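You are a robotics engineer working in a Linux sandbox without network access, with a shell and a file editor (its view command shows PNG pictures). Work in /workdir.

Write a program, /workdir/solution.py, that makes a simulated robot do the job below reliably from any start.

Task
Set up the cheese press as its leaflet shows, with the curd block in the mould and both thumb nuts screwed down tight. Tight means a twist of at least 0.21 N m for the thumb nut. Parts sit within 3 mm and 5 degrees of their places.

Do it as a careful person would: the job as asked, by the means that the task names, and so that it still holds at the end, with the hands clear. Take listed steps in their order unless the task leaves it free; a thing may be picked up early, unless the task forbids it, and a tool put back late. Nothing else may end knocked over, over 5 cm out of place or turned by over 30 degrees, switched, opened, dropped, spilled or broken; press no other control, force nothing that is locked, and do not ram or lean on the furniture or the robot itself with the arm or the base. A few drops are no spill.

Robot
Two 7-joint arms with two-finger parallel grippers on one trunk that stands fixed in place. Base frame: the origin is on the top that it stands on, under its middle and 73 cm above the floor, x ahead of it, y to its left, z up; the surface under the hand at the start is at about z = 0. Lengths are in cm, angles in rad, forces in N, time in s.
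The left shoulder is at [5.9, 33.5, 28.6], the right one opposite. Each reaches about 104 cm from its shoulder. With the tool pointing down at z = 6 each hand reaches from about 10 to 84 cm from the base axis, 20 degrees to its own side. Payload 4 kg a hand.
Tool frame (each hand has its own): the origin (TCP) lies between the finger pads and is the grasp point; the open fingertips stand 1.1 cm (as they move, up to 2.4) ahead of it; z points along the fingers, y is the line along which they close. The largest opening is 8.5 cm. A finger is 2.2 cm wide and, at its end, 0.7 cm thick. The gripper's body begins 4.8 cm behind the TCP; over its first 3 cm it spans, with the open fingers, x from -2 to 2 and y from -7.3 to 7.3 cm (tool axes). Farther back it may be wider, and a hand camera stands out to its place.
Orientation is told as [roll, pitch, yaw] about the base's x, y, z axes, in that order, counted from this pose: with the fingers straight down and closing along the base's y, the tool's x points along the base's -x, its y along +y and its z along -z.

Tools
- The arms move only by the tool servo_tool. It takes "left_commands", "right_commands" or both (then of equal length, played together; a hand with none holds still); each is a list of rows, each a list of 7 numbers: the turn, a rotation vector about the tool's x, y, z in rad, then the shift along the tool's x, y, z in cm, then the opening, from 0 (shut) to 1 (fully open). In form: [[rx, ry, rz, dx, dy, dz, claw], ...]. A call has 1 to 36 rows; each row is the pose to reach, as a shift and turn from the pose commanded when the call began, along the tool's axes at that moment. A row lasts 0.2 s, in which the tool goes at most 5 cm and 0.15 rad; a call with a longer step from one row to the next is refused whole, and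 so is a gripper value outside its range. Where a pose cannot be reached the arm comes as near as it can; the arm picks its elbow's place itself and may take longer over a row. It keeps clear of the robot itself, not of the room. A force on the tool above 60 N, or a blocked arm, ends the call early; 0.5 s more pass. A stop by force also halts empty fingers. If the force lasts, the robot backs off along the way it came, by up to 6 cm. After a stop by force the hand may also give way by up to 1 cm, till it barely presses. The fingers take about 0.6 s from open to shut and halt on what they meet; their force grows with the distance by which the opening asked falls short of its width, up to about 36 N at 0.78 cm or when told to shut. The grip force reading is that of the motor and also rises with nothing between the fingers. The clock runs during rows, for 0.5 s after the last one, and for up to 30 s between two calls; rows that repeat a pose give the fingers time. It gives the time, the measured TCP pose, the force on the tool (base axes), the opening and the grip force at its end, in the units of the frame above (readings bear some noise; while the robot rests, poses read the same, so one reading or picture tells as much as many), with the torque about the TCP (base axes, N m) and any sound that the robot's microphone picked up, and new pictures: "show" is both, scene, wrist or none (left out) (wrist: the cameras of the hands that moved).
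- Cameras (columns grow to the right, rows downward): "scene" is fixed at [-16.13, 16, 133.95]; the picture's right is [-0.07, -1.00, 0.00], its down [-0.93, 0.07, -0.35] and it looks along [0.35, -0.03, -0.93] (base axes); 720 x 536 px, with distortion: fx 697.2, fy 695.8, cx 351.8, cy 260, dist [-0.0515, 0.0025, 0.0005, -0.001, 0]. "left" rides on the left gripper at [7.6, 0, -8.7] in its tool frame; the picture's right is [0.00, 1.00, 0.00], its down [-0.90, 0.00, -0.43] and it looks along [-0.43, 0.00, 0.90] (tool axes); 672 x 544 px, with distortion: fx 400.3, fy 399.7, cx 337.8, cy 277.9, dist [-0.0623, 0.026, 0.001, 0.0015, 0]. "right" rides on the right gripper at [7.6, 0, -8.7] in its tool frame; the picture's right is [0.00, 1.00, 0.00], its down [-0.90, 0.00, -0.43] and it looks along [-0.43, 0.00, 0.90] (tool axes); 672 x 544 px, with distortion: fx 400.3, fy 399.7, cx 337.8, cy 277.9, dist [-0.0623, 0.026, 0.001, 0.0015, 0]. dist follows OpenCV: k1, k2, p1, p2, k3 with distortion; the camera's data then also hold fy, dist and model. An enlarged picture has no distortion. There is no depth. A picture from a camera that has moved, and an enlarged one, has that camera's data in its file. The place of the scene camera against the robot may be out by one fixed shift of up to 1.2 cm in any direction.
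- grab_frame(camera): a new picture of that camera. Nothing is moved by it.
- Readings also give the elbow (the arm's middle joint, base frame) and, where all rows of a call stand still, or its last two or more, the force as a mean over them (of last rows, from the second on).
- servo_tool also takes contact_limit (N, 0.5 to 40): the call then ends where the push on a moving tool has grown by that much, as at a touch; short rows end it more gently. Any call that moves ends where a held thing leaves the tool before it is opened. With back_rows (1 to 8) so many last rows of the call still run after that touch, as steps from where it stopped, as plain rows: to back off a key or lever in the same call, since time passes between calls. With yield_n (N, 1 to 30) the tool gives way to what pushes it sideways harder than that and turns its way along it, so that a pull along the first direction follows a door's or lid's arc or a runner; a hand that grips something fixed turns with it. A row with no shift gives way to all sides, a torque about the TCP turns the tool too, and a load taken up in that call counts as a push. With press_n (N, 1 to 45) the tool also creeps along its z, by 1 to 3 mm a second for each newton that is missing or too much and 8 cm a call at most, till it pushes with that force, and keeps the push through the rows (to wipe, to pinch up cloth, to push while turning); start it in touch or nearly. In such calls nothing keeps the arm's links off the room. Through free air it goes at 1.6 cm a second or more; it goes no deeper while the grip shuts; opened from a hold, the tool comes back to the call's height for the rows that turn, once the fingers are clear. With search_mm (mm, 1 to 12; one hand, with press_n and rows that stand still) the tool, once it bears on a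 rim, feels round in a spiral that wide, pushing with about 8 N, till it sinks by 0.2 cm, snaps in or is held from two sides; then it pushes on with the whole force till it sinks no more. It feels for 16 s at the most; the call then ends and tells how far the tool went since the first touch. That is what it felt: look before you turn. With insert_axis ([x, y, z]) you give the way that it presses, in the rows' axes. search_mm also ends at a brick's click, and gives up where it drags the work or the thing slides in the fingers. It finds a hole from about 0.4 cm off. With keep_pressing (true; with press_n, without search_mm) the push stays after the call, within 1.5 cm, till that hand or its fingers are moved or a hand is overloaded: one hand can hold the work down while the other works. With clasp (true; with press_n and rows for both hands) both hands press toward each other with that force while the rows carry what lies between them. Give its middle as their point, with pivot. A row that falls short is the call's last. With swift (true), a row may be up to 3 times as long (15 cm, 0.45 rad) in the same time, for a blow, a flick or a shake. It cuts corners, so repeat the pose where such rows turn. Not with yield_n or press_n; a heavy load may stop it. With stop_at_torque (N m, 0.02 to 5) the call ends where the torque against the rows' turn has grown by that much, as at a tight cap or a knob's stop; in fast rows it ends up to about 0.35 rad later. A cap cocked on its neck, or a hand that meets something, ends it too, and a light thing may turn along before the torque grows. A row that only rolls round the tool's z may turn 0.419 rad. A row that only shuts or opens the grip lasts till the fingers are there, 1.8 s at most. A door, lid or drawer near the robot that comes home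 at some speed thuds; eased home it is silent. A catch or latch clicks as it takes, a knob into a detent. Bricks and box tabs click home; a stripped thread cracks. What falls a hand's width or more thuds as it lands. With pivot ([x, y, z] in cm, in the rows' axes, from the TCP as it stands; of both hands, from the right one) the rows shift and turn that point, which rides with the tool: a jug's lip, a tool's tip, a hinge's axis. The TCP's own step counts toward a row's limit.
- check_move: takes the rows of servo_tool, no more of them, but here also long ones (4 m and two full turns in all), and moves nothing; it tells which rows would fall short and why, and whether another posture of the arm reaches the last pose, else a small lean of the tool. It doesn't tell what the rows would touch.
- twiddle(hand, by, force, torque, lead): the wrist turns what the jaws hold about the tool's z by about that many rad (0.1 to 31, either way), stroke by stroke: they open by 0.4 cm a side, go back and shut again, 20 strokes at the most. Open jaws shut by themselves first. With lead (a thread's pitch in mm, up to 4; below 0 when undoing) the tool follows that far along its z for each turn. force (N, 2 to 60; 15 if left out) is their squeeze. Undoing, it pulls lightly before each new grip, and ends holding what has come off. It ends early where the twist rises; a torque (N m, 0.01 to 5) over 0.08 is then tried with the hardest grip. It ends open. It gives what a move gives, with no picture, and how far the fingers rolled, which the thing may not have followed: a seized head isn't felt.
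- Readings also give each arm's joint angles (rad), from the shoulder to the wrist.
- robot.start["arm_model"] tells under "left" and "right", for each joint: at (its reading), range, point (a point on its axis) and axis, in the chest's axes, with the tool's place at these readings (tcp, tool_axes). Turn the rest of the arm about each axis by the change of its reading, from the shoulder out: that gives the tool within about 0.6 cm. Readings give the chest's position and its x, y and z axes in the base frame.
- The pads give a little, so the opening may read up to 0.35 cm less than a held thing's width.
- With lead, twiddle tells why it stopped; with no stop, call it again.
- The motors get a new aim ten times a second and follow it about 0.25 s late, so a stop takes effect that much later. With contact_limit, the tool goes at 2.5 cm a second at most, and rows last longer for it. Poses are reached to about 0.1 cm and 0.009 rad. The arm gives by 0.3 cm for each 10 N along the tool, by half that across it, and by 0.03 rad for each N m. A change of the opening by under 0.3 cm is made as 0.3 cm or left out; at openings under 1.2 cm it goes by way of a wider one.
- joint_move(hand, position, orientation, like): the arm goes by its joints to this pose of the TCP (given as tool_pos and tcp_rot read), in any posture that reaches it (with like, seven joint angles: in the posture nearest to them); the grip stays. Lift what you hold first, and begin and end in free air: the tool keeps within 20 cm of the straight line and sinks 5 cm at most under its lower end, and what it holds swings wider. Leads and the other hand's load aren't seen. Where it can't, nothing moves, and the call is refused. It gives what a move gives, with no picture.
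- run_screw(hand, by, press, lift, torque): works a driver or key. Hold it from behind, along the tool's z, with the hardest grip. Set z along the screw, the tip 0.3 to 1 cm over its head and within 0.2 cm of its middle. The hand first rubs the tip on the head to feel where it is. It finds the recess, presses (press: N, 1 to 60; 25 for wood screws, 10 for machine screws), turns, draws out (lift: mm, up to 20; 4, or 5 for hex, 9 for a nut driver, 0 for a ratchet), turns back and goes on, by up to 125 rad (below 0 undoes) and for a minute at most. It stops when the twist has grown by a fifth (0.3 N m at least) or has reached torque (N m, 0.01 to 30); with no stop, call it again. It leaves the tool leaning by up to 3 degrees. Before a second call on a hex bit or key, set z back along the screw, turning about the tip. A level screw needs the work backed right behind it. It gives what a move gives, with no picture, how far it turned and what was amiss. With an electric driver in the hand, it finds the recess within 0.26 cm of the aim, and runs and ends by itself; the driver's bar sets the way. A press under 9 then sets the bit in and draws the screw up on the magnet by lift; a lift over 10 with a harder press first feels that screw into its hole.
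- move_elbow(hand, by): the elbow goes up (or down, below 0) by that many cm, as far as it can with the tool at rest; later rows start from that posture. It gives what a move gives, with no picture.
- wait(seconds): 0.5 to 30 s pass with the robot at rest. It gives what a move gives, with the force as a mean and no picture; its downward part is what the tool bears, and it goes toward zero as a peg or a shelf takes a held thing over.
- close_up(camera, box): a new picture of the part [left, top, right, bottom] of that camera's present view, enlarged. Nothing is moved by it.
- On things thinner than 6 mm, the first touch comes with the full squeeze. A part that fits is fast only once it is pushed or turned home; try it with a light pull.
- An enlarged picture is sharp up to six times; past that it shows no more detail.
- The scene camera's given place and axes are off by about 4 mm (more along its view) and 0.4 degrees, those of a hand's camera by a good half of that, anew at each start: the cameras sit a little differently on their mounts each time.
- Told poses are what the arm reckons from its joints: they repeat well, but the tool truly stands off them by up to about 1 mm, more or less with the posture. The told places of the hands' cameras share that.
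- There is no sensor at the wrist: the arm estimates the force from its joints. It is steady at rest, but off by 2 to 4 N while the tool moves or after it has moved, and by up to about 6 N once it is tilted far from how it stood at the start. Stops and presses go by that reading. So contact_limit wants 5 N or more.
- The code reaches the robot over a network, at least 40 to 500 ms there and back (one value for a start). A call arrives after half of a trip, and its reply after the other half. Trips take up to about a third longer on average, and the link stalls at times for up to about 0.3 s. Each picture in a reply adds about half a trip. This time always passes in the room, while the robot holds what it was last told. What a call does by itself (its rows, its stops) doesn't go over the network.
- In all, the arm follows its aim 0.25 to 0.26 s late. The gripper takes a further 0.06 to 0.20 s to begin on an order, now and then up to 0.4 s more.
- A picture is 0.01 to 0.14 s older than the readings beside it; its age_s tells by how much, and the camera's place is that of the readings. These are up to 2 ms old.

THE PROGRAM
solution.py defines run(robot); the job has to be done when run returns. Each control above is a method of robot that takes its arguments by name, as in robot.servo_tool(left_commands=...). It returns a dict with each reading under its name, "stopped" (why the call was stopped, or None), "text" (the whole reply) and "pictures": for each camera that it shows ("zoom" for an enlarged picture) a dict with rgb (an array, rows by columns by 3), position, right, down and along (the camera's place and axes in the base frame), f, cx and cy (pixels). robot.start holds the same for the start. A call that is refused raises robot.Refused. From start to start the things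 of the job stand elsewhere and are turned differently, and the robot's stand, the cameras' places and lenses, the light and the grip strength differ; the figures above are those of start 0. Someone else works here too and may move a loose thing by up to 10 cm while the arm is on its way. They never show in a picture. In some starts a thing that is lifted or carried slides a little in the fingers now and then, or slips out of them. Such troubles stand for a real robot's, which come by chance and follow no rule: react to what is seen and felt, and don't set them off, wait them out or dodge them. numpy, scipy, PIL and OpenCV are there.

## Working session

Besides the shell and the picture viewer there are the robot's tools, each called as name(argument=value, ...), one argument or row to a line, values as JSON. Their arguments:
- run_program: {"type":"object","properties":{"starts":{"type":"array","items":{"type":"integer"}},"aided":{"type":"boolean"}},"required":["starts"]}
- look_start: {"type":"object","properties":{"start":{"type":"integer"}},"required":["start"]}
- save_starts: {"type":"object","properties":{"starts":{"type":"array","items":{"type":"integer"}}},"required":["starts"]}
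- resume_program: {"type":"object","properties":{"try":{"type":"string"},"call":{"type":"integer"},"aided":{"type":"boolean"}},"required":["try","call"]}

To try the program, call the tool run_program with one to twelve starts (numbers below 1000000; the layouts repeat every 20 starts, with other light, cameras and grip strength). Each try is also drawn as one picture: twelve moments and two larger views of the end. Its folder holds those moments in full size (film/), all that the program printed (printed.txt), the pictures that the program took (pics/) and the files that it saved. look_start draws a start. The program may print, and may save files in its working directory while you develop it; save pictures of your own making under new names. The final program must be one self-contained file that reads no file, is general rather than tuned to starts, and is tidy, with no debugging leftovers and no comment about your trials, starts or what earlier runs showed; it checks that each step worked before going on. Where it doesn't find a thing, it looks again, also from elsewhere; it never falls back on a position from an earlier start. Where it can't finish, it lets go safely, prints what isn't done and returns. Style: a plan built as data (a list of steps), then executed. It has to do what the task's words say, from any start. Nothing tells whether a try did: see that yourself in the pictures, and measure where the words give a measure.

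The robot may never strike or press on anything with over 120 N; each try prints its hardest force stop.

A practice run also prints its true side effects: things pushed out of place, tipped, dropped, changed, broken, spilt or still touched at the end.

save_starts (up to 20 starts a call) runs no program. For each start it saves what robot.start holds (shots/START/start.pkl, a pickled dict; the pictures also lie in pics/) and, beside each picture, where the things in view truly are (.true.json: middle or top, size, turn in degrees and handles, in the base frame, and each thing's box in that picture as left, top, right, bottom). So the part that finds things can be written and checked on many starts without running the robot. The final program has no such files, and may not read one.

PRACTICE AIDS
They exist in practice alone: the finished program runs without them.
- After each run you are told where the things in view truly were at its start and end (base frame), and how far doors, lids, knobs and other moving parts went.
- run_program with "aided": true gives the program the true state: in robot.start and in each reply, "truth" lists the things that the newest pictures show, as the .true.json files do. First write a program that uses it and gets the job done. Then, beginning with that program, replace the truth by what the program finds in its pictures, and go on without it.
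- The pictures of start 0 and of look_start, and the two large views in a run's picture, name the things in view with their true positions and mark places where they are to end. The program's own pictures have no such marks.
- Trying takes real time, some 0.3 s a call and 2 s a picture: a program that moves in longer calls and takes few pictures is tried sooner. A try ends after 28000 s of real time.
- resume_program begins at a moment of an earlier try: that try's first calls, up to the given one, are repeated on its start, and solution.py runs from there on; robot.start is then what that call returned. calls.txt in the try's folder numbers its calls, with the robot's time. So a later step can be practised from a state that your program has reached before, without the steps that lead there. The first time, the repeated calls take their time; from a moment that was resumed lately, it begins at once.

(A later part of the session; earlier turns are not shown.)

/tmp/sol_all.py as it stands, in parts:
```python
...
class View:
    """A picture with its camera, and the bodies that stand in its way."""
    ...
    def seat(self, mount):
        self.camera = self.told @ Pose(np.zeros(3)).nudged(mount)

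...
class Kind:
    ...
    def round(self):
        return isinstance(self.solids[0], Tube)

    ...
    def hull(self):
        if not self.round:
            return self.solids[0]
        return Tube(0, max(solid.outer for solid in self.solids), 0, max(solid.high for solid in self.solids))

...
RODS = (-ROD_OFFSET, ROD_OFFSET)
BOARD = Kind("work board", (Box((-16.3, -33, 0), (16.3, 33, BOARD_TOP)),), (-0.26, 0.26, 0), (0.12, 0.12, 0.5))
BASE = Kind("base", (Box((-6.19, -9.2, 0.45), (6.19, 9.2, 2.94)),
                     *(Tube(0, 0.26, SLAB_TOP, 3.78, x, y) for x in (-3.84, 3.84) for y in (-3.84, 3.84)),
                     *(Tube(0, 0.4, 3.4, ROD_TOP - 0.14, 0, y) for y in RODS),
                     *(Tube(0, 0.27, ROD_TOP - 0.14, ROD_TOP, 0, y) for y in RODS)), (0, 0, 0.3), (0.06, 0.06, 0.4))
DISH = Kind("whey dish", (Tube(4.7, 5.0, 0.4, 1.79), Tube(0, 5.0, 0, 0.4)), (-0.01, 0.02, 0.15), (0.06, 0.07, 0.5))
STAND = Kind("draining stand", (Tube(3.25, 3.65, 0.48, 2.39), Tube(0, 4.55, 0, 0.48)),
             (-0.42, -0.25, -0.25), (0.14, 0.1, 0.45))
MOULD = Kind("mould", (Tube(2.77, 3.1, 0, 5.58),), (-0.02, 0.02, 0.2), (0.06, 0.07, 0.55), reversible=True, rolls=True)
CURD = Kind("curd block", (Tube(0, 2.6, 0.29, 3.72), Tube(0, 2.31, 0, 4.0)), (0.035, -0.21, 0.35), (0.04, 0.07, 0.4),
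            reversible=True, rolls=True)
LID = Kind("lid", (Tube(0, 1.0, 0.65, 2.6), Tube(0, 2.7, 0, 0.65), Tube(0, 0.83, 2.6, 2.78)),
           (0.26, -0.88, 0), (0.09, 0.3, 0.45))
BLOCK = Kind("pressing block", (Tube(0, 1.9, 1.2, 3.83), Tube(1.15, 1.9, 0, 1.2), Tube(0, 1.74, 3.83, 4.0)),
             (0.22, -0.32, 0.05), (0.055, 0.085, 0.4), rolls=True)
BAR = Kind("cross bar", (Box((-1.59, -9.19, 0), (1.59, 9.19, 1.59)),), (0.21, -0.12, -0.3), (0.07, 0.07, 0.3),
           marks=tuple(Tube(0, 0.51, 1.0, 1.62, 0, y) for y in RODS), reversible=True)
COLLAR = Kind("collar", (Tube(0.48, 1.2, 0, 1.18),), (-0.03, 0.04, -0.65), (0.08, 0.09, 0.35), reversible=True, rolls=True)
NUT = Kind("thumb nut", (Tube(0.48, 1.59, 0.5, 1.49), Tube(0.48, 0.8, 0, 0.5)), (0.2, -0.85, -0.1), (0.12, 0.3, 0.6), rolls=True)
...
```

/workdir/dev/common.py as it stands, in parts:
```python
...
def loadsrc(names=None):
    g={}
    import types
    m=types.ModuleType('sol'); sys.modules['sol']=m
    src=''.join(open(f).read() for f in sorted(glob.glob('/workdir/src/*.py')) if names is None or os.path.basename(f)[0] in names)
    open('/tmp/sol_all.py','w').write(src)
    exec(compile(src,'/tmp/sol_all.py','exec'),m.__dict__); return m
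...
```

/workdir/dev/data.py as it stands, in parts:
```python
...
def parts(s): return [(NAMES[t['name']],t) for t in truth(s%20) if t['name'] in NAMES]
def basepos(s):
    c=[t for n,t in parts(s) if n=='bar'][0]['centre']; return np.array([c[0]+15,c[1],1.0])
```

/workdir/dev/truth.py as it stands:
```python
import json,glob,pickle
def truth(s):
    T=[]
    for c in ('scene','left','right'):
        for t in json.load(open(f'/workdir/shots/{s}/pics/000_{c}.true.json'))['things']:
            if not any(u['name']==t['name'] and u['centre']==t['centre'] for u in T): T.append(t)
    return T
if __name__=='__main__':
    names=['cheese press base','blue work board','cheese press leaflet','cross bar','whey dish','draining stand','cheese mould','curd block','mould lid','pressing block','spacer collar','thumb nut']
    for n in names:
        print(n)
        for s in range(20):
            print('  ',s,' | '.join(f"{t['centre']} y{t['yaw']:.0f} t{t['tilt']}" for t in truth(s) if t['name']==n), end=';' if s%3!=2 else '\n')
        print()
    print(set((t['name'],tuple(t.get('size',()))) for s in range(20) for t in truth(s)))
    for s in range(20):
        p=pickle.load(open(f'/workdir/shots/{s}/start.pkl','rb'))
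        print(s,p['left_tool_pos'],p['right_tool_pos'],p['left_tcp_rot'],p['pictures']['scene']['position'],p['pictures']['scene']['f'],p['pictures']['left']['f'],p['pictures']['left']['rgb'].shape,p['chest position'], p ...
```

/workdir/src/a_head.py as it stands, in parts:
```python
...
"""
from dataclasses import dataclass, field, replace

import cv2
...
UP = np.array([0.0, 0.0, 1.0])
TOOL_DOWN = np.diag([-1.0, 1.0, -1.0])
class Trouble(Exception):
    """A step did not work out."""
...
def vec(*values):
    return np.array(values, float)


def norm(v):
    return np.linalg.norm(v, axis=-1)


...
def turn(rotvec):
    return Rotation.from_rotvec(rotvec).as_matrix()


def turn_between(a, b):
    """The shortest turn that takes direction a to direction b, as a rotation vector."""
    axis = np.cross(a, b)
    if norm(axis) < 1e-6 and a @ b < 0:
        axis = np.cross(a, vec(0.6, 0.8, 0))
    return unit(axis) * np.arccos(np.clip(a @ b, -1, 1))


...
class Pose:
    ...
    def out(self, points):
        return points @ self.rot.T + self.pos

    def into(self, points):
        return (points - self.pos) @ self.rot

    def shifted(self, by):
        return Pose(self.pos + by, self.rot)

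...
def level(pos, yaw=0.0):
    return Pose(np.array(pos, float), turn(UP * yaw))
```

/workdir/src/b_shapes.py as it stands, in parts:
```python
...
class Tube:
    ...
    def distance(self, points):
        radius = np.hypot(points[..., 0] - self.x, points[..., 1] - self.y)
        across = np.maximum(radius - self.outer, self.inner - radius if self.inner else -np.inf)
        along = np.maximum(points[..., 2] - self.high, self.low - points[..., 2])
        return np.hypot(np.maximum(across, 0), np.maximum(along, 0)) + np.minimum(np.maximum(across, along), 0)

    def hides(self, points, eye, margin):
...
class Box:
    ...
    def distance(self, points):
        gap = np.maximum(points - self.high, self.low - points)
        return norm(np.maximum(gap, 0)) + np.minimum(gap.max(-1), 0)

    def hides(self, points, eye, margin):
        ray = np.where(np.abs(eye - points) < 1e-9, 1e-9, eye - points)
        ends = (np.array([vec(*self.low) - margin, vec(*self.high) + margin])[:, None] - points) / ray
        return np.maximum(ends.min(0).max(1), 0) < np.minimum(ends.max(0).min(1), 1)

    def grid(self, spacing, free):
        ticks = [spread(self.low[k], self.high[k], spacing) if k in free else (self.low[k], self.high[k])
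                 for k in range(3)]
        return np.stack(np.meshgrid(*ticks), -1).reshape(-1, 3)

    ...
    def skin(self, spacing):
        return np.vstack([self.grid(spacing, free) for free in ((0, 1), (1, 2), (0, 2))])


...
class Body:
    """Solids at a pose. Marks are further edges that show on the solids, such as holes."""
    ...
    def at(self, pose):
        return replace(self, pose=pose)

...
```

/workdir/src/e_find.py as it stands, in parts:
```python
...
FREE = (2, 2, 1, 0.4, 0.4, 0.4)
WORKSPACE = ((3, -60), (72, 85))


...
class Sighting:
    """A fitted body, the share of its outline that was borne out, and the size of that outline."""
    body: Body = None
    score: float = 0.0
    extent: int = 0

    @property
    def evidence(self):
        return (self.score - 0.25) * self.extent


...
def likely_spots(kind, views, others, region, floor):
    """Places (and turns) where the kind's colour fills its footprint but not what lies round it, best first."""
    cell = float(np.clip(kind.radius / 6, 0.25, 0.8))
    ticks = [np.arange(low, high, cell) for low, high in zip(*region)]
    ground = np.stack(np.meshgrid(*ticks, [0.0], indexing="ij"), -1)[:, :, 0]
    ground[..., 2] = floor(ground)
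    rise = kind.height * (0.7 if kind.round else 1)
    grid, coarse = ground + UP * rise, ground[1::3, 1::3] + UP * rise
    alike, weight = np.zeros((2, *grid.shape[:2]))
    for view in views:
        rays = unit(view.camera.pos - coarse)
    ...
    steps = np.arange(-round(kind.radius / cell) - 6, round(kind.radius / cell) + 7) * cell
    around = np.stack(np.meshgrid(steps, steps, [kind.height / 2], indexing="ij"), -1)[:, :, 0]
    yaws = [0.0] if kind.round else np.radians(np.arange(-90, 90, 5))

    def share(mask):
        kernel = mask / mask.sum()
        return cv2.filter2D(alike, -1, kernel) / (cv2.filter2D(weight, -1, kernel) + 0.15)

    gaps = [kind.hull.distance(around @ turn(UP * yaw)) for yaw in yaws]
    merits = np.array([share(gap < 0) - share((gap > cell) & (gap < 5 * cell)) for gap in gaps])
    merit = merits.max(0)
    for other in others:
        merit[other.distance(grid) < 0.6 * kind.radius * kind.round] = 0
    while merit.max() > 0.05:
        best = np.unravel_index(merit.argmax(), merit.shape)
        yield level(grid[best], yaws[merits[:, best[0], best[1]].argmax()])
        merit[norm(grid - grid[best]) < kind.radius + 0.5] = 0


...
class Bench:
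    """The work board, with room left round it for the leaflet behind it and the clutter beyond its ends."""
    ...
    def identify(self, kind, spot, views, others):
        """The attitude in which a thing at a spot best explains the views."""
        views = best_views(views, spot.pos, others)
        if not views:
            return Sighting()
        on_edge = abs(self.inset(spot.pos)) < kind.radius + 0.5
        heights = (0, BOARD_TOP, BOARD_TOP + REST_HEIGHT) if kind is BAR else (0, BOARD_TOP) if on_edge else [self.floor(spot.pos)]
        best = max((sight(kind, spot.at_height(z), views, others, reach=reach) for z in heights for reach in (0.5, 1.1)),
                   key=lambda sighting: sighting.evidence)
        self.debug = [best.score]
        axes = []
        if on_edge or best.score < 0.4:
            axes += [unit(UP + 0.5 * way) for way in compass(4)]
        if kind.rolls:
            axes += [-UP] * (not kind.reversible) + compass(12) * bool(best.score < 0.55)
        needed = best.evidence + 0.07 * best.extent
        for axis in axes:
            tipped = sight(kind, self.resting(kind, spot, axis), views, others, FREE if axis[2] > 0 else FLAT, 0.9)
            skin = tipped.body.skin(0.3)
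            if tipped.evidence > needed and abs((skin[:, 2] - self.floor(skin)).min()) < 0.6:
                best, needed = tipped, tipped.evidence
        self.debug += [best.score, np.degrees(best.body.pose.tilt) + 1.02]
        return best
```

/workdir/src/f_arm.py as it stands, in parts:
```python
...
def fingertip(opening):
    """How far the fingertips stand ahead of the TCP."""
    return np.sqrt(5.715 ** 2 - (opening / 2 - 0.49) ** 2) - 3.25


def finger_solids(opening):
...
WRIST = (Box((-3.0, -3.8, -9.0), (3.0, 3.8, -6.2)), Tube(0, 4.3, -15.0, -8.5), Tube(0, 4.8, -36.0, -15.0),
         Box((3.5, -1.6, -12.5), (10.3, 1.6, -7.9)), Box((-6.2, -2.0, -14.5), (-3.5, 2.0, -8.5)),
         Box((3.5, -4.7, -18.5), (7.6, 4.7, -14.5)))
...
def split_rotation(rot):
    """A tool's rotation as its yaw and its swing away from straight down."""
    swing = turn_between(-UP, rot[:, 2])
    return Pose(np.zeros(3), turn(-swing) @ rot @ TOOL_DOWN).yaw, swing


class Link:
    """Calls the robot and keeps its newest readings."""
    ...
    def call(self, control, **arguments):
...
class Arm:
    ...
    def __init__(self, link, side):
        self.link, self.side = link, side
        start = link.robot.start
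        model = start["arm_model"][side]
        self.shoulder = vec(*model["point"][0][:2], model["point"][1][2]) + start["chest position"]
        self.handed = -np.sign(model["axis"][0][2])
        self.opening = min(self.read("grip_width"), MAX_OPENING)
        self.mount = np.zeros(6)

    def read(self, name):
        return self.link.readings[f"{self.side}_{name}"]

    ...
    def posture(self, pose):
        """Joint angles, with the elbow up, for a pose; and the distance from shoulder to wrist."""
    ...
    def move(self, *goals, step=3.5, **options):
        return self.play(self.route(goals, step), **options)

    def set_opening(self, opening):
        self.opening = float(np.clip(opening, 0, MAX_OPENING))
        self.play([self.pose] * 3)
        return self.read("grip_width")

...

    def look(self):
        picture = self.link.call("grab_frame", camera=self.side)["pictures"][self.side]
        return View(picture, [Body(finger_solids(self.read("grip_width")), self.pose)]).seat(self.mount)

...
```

View /workdir/dev/m0.png

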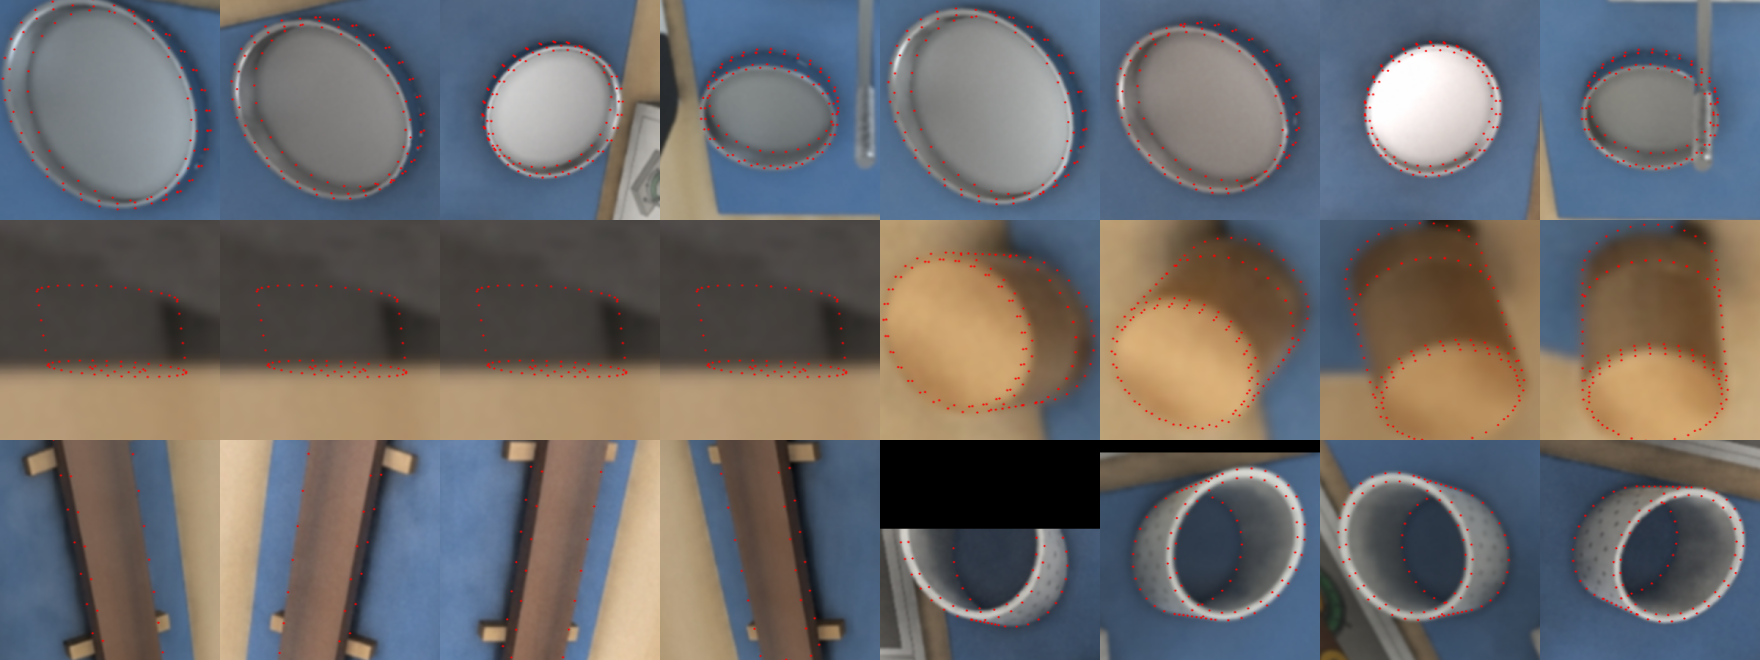

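```bash
cd /workdir; python - <<'E'
s=open('src/b_shapes.py').read()
s=s.replace("        return np.vstack([self.grid(spacing, free) for free in ((0, 1), (1, 2), (0, 2))])","        return np.vstack([self.grid(spacing, free) for free in ((0, 1), (1, 2), (0, 2), (0,), (1,), (2,), ())])")
open('src/b_shapes.py','w').write(s)
s=open('src/e_find.py').read()
a=s.index('    gaps = [kind.hull.distance'); b=s.index('    merit = merits.max(0)')
s=s[:a]+'''    shapes = [kind.at(level((0, 0, 0), yaw)) for yaw in yaws]
    gaps = [kind.hull.distance(shape.pose.into(around)) for shape in shapes]
    merits = np.array([share(shape.hides((around - UP * kind.height).reshape(-1, 3), 1e4 * UP, 0.1).reshape(gap.shape))
                       - share((gap > cell) & (gap < 5 * cell)) for shape, gap in zip(shapes, gaps)])
'''+s[b:]
s=s.replace("np.clip(kind.radius / 6, 0.25, 0.8)","np.clip(kind.radius / 8, 0.25, 0.8)")
s=s.replace("        self.debug = [best.score]\n","").replace("        self.debug += [best.score, np.degrees(best.body.pose.tilt) + 1.02]\n","")
s+='''
    def search(self, kind, views, others, region=WORKSPACE):
        """The most convincing sighting of a kind of thing, apart from the known bodies."""
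        spots = islice(likely_spots(kind, views, others, region, self.floor), 4)
        sightings = [self.identify(kind, spot, views, others) for spot in spots]
        return max((s for s in sightings if s.score > CONVINCING), key=lambda s: s.evidence, default=None)
'''
s=s.replace("WORKSPACE = ((3, -60), (72, 85))","WORKSPACE = ((3, -60), (72, 85))\nCONVINCING = 0.36")
open('src/e_find.py','w').write(s)
s=open('src/a_head.py').read()
s=s.replace("from dataclasses import dataclass, field, replace\n","import re\nfrom dataclasses import dataclass, field, replace\nfrom functools import lru_cache\nfrom itertools import islice, product\n")
s=s.replace('''    @property
    def axis(self):''','''    def backed(self, by):
        return self.shifted(-by * self.axis)

    def angle_to(self, other):
        return np.arccos(np.clip((np.trace(self.rot.T @ other.rot) - 1) / 2, -1, 1))

    def near(self, other, shift, angle):
        return norm(self.pos - other.pos) < shift and self.angle_to(other) < angle

    @property
    def axis(self):''')
open('src/a_head.py','w').write(s)
s=open('src/f_arm.py').read()
s=s[:s.index('    def look(self):')]+'''    def settle(self, goal):
        """Take out what is left of the way to a goal."""
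        if not self.pose.near(goal, 0.04, 0.004):
            self.go(goal)
        if not self.pose.near(goal, 0.4, 0.04):
            raise Trouble(f"the {self.side} hand fell short by {norm(self.pose.pos - goal.pos):.1f} cm")

    def look(self):
        picture = self.link.call("grab_frame", camera=self.side)["pictures"][self.side]
        view = View(picture, [Body(finger_solids(self.read("grip_width")), self.pose)])
        view.seat(self.mount)
        view.cast = self.cast
        return view
'''
s=s.replace('''    def set_opening(''','''    def go(self, *goals, step=3.5):
        stopped = self.move(*goals, step=step)
        if stopped:
            raise Trouble(f"the {self.side} hand was stopped: {stopped}")

    def set_opening(''')
s=s.replace("        self.mount = np.zeros(6)\n","        self.mount, self.cast = np.zeros(6), np.zeros(3)\n")
open('src/f_arm.py','w').write(s)
E
cat > src/g_plan.py <<'E'

# ------------------------------------------------------------------------------- choosing grasps

@dataclass(frozen=True)
class Grip:
    """How a kind of part is held."""
    width: float
    tip_height: float
    room: float = 1.7
    release: float = 1.0
    offset: float = 0.0
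    squeeze: float = 0.0


GRIPS = {
    DISH: Grip(0.3, 0.7, room=2.0, offset=4.85),
    STAND: Grip(7.3, 1.2, room=1.2, release=0.7),
    MOULD: Grip(6.2, 3.6),
    CURD: Grip(5.2, 2.9, squeeze=4.93),
    LID: Grip(2.0, 1.5),
    BLOCK: Grip(3.8, 2.0),
    BAR: Grip(3.2, 0.25),
    COLLAR: Grip(2.4, 0.2),
    NUT: Grip(3.2, 0.4),
}
LEANS = (0, 0.25, -0.25, 0.45, -0.45, 0.62, -0.62, 0.95, -0.95, np.pi / 2, -np.pi / 2, 2.19, -2.19, 2.52, -2.52)
HOVER = 9.0


def grasp_pose(kind, lean, side=1):
    """The tool's pose in a part's frame, leaning about the line along which the fingers close."""
    grip, slant = GRIPS[kind], abs(np.sin(lean))
    rot = turn(UP * (0 if kind.round else np.pi / 2)) @ TOOL_DOWN @ turn(vec(0, lean, 0))
    height = max(grip.tip_height, 0.2 + slant * (1.1 + 0.6 * abs(np.cos(lean))))
    if abs(lean) > 1.5:
        height = min(kind.height / 2, kind.height - height) if kind is not NUT else 0.7
    return Pose(vec(0, side * grip.offset, height), rot).backed(fingertip(grip.width) - 0.6 * slant)


def same_poses(kind, pose):
    """The poses in which a part looks the same."""
    if kind.round:
        heading = np.arctan2(pose.axis[1], pose.axis[0]) if pose.tilt > 0.05 else 0.0
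        pose = Pose(pose.pos, turn(turn_between(UP, pose.axis)) @ turn(UP * heading))
    poses = [pose @ level((0, 0, 0), spin) for spin in np.arange(0, 6.2, np.pi / 12 if kind.round else np.pi)]
    return poses + [spun @ Pose(UP * kind.height, turn(vec(0, np.pi, 0))) for spun in poses if kind.reversible]


@lru_cache(maxsize=None)
def hand_shape(opening):
    fingers = finger_solids(opening)
    skins = [solid.skin(0.8 if solid in fingers[:4] else 2.0) for solid in fingers + WRIST]
    return fingers + WRIST, np.vstack(skins)


class Room:
    """The things that a hand has to keep clear of. The soft ones may be brushed if need be."""

    def __init__(self, hard, soft, rods):
        self.hard, self.soft, self.rods = hard, soft, rods

    def gaps(self, tool, opening, load=None):
        """The distance from the hand, with the points of its load, to each hard thing and to the soft ones."""
        solids, skin = hand_shape(round(opening, 1))
        points = tool.out(skin if load is None else np.vstack([skin, load]))
        near = [body for body in self.hard if body.distance(tool.pos - np.outer((0, 12, 24), tool.axis)).min() < 16]
        hard = [body.distance(points).min() for body in near] + [Body(solids, tool).distance(self.rods).min()]
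        return vec(*hard), self.soft.distance(points).min()

    def crowding(self, tool, opening):
        hard, soft = self.gaps(tool, opening)
        if hard.min() < 0.03:
            return np.inf
        return (np.maximum(1.3 - hard, 0) ** 2).sum() + 0.4 * max(1.5 - soft, 0)


@dataclass
class Transfer:
    """An arm, its grasp of a part, and the part's poses before and after."""
    cost: float
    arm: Arm = None
    grasp: Pose = None
    start: Pose = None
    target: Pose = None


def easiest(arm, grasp, poses, openings, room, shunned=(), rise=HOVER):
    """Of a part's poses, the one that an arm reaches most easily with a grasp, and its cost."""
    options = []
    for pose in poses:
        tool = pose @ grasp
        if tool.axis[2] < -0.5:
            ways = [tool, tool.backed(HOVER), tool.shifted(UP * rise)]
            strain = max(arm.strain(way) for way in ways)
            if strain < 1:
                cost = 1.5 * strain ** 2 + 0.4 * (np.pi - tool.tilt) + 0.15 * abs(arm.posture(tool)[0][6]) / np.pi
                cost += 0.004 * norm(tool.pos - arm.pose.pos) + 0.03 * tool.angle_to(arm.pose)
                cost += sum(side == arm.side and tool.near(failed, 3, 0.3) for side, failed in shunned)
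                options.append((cost, pose, ways))
    best = np.inf, None
    for cost, pose, ways in sorted(options, key=lambda option: option[0]):
        if cost < best[0]:
            cost += max(room.crowding(ways[0], opening) for opening in openings)
        if cost < best[0]:
            cost += 0.3 * max(room.crowding(way, max(openings)) for way in [*ways[1:], ways[0].shifted(UP * rise / 2)])
        best = min(best, (cost, pose), key=lambda option: option[0])
    return best


def plan_transfer(arms, kind, pose, targets, room, shunned):
    """The easiest way to take a part from its pose to one of the targets."""
    grip, best = GRIPS[kind], Transfer(np.inf)
    starts, ends = same_poses(kind, pose), [end for target in targets for end in same_poses(kind, target)]
    for lean, arm, side in product(LEANS, arms, (1, -1) if grip.offset else (1,)):
        grasp, cost = grasp_pose(kind, lean, side), 0.8 * abs(np.sin(lean))
        if cost < best.cost:
            effort, start = easiest(arm, grasp, starts, (grip.width, grip.width + grip.room), room, shunned)
            cost += effort
        if cost < best.cost:
            effort, target = easiest(arm, grasp, ends, (grip.width, grip.width + grip.release), room, shunned, rise=14)
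            cost += effort
        if cost < best.cost:
            best = Transfer(cost, arm, grasp, start, target)
    return best
E
cat > dev/t_plan.py <<'E'
import sys,time; sys.path.insert(0,'/workdir/dev')
from data import *
S=loadsrc('abcdefg')
K=dict(dish=S.DISH,stand=S.STAND,mould=S.MOULD,curd=S.CURD,lid=S.LID,block=S.BLOCK,bar=S.BAR,collar=S.COLLAR,nut=S.NUT)
Z=dict(dish=3,stand=3.4,mould=3.9,curd=3.9,lid=7.9,block=9.5,bar=13.5,collar=15.1,nut=17.05)
class R: Refused=KeyError
for s in range(int(sys.argv[1]),20,int(sys.argv[2])):
    r=R(); r.start=pickle.load(open(f'/workdir/shots/{s}/start.pkl','rb')); link=S.Link(r); arms=[S.Arm(link,h) for h in('left','right')]
    B=S.level(basepos(s)); bench=S.Bench(S.BOARD.at(S.level(B.pos+[-3.5,0,-1]))); base=S.BASE.at(B)
    P=[]
    for n in K:
        for m,t in parts(s):
            if m!=n: continue
            k=K[n]; c=np.array(t['centre']); ax=S.UP
            if t['tilt']>80: ax=np.array([np.cos(np.radians(t['yaw']+90)),np.sin(np.radians(t['yaw']+90)),0]); ax*=np.sign(ax[0])
            elif t['tilt']>3:
                l=bench.board.pose.into(c)[:2]; j=np.argmax(np.abs(l)-(16.3,33)); o=np.eye(3)[j]*np.sign(l[j]); a=np.radians(t['tilt']); ax=S.UP*np.cos(a)+o*np.sin(a)
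            P.append([n,k,S.Pose(c-ax*k.height/2,S.turn(S.turn_between(S.UP,ax)))])
    rests=S.Body(S.BAR_RESTS,P[6][2]); out=f'{s}:'; t0=time.time()
    rods=B.out(np.array([(0,y,z) for y in S.RODS for z in np.arange(3,18.7,.6)]))
    rods=S.Body(S.BASE.solids[5:],B).skin(.7)
    for i,p in enumerate(P):
        n,k,pose=p; y=0 if i<7 else S.RODS[(i+1)%2]; seat=B@S.level((0,y,Z[n]))
        room=S.Room([S.TABLE,bench.board,*bench.screens,S.Body(S.BASE.solids[:5],B),rests]+[q[1].at(q[2]) for q in P if q is not p],bench.clutter,rods)
        T=S.plan_transfer(arms,k,pose,[seat.shifted(S.UP*(2.9 if n=='curd' else .05))],room,[])
        if T.arm:
            a,b=T.start@T.grasp,T.target@T.grasp; D=lambda x:int(round(np.degrees(x)))
            out+=f' {n[:3]} {T.arm.side[0]}{T.cost:.1f} {D(S.split_rotation(a.rot)[0])}>{D(S.split_rotation(b.rot)[0])}'+(f' L{180-D(b.tilt)}' if D(b.tilt)<178 else '')+';'
        else: out+=f' {n} NONE;'
        p[2]=seat
    print(out,round(time.time()-t0),flush=True)
E
export OMP_NUM_THREADS=1 OPENBLAS_NUM_THREADS=1; (timeout 550 python dev/t_plan.py 0 2 > /tmp/o0 2>&1 & timeout 550 python dev/t_plan.py 1 2 > /tmp/o1 2>&1; wait); cat /tmp/o0 /tmp/o1 | sort -n
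```

```text
0: dis l1.0 135>90; sta r2.5 -105>-135; mou l0.4 135>135; cur l1.6 120>135; lid l1.6 120>135; block NONE; bar r1.6 -90>-90; col l3.3 135>90 L14; col l2.8 120>90; nut l1.4 15>135; nut l1.5 0>165; 19
1: dis l1.4 -75>-90; stand NONE; mou l0.4 150>135; cur l1.6 135>135; lid l1.7 135>135; blo l0.4 105>135; bar l2.1 90>90 L26; col r3.3 -105>-90 L14; col l3.2 120>180; nut r1.9 -15>15 L14; nut l2.8 -180>-90 L26; 17
2: dis l1.1 120>90; sta r2.6 -105>-135; mou r0.4 -135>-120; cur r1.5 -105>-120; lid r1.6 -60>-120; blo l0.5 120>135; bar r1.6 -90>-90; col r3.4 180>0 L14; col l2.9 120>90; nut l1.2 105>135; nut l1.2 90>165; 18
3: dis l1.1 90>90; stand NONE; mou r0.4 -135>-120; cur l1.6 120>135; lid r1.6 -135>-120; blo r0.4 -165>-120; bar r1.6 -90>-90; col r3.2 -105>-90; col l3.1 90>90; nut l1.1 105>135; nut l1.2 60>165; 18
4: dis r1.3 -30>-90; sta r3.3 -105>-135; mou r0.4 -135>-120; cur l1.6 120>135; lid l1.6 120>135; blo l0.5 105>135; bar r1.4 -90>-90; col l2.9 105>90; col l2.9 105>90; nut l1.3 -15>105; nut l3.1 -180>15 L36; 18
5: dis l1.3 90>90; sta r2.2 -105>-135; mou r0.4 -135>-120; cur l1.6 120>135; lid l1.6 120>135; block NONE; bar r1.4 -90>-90; col l2.9 105>90; col l2.8 105>90; nut l1.2 30>105; nut l2.2 0>150 L14; 19
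6: dis l1.1 165>90; sta l3.5 -120>135; mou l0.5 135>135; cur l1.7 135>135; lid l1.8 135>135; blo l0.5 135>135; bar r2.2 -90>-90 L14; col r3.2 -105>0 L14; col l3.3 120>180 L14; nut r1.9 -105>15 L14; nut l2.0 45>180 L14; 18
7: dis l1.0 120>90; sta r3.3 -105>-135; mou l0.4 135>135; cur l1.6 120>135; lid l1.5 120>135; block NONE; bar r1.5 -90>-90; col l2.8 120>90; col l2.8 135>90; nut l1.1 105>135; nut l1.1 15>150; 20
8: dis l1.0 105>90; stand NONE; mou l0.4 135>135; cur r1.6 -105>-120; lid l1.6 120>135; blo l0.4 105>135; bar r1.6 -90>-90; col r2.9 15>-90; col l2.8 120>90; nut l1.5 105>135; nut l1.1 105>165; 18
9: dis l1.1 120>90; stand NONE; mou l0.5 150>135; cur l1.7 135>135; lid l1.7 135>135; blo l0.5 120>135; bar r2.2 -90>-90 L14; col r3.1 0>0 L14; col l3.3 120>180 L14; nut r1.9 -105>15 L14; nut l1.2 105>180; 18
10: dis l1.1 120>90; stand NONE; mou l0.5 150>135; cur l1.7 135>135; lid l1.8 135>135; blo l0.5 120>135; bar r2.1 -90>-90 L14; col r3.2 -90>0 L14; col l3.3 60>180 L14; nut r1.9 -30>15 L14; nut l1.2 105>180; 17
11: dis r1.5 -30>-90; sta r3.0 -105>-135; mou l0.4 135>135; cur r2.3 -60>-120; lid l1.6 30>135; blo l0.4 120>135; bar r1.4 -90>-90; col l3.6 180>90 L26; col l2.8 105>90; nut l1.3 105>135; nut l1.2 0>150; 18
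12: dis l1.1 90>90; stand NONE; mou r0.4 -135>-120; cur r1.6 -105>-120; lid r1.6 -135>-120; blo l0.5 105>135; bar r1.6 -90>-90; col r2.8 -15>-90; col l2.8 120>90; nut l1.2 105>135; nut l1.2 75>165; 19
13: dis l1.1 165>90; sta l3.4 -135>135; mou l0.5 150>135; cur l1.7 135>135; lid l1.7 135>135; blo l0.5 120>135; bar r2.2 -90>-90 L14; col r3.3 -30>-90 L14; col l3.3 60>180 L14; nut r2.0 0>-120 L14; nut l1.2 120>180; 17
14: dis r1.5 -30>-90; sta r2.0 -105>-135; mou l0.4 120>135; cur l1.6 120>135; lid l1.5 120>135; blo l0.4 120>135; bar r1.4 -90>-90; col l3.6 150>0 L26; col l2.9 0>90; nut l1.1 105>105; nut l1.1 90>150; 17
15: dis l1.0 90>90; stand NONE; mou l0.4 135>135; cur r1.9 -45>-120; lid l1.6 120>135; blo r0.5 -105>-120; bar r1.6 -90>-90; col l3.1 105>90; col l3.2 90>90; nut l1.2 105>135; nut l1.7 0>165; 19
16: dis l1.1 135>90; stand NONE; mou l0.5 150>135; cur l1.7 135>135; lid l1.8 135>135; blo l0.5 120>135; bar r2.2 -90>-90 L14; col r3.4 15>0 L14; col l3.4 165>180 L14; nut l1.5 120>150; nut l3.3 114>105 L36; 15
17: dis l1.1 135>90; stand NONE; mou l0.5 150>135; cur l1.7 135>135; lid l1.8 135>135; blo l0.5 120>135; bar r2.2 -90>-90 L14; col r3.3 -45>0 L14; col l3.3 120>180 L14; nut r1.9 -105>15 L14; nut l1.2 105>180; 18
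18: dis l1.1 165>90; stand NONE; mou l0.5 135>135; cur r2.0 -150>-120; lid l1.7 135>135; blo l0.5 105>135; bar l2.0 90>90 L14; col r2.9 -105>-90; col l3.0 135>180; nut l1.6 120>150; nut l1.3 30>165; 19
19: dis l1.0 75>90; sta r2.0 -105>-135; mou l0.3 135>135; cur r1.6 -165>-135; lid l1.5 120>135; blo l0.4 120>135; bar r1.5 -90>-90; col l2.8 105>90; col l2.8 105>90; nut l1.1 90>105; nut l1.2 165>150; 18
```

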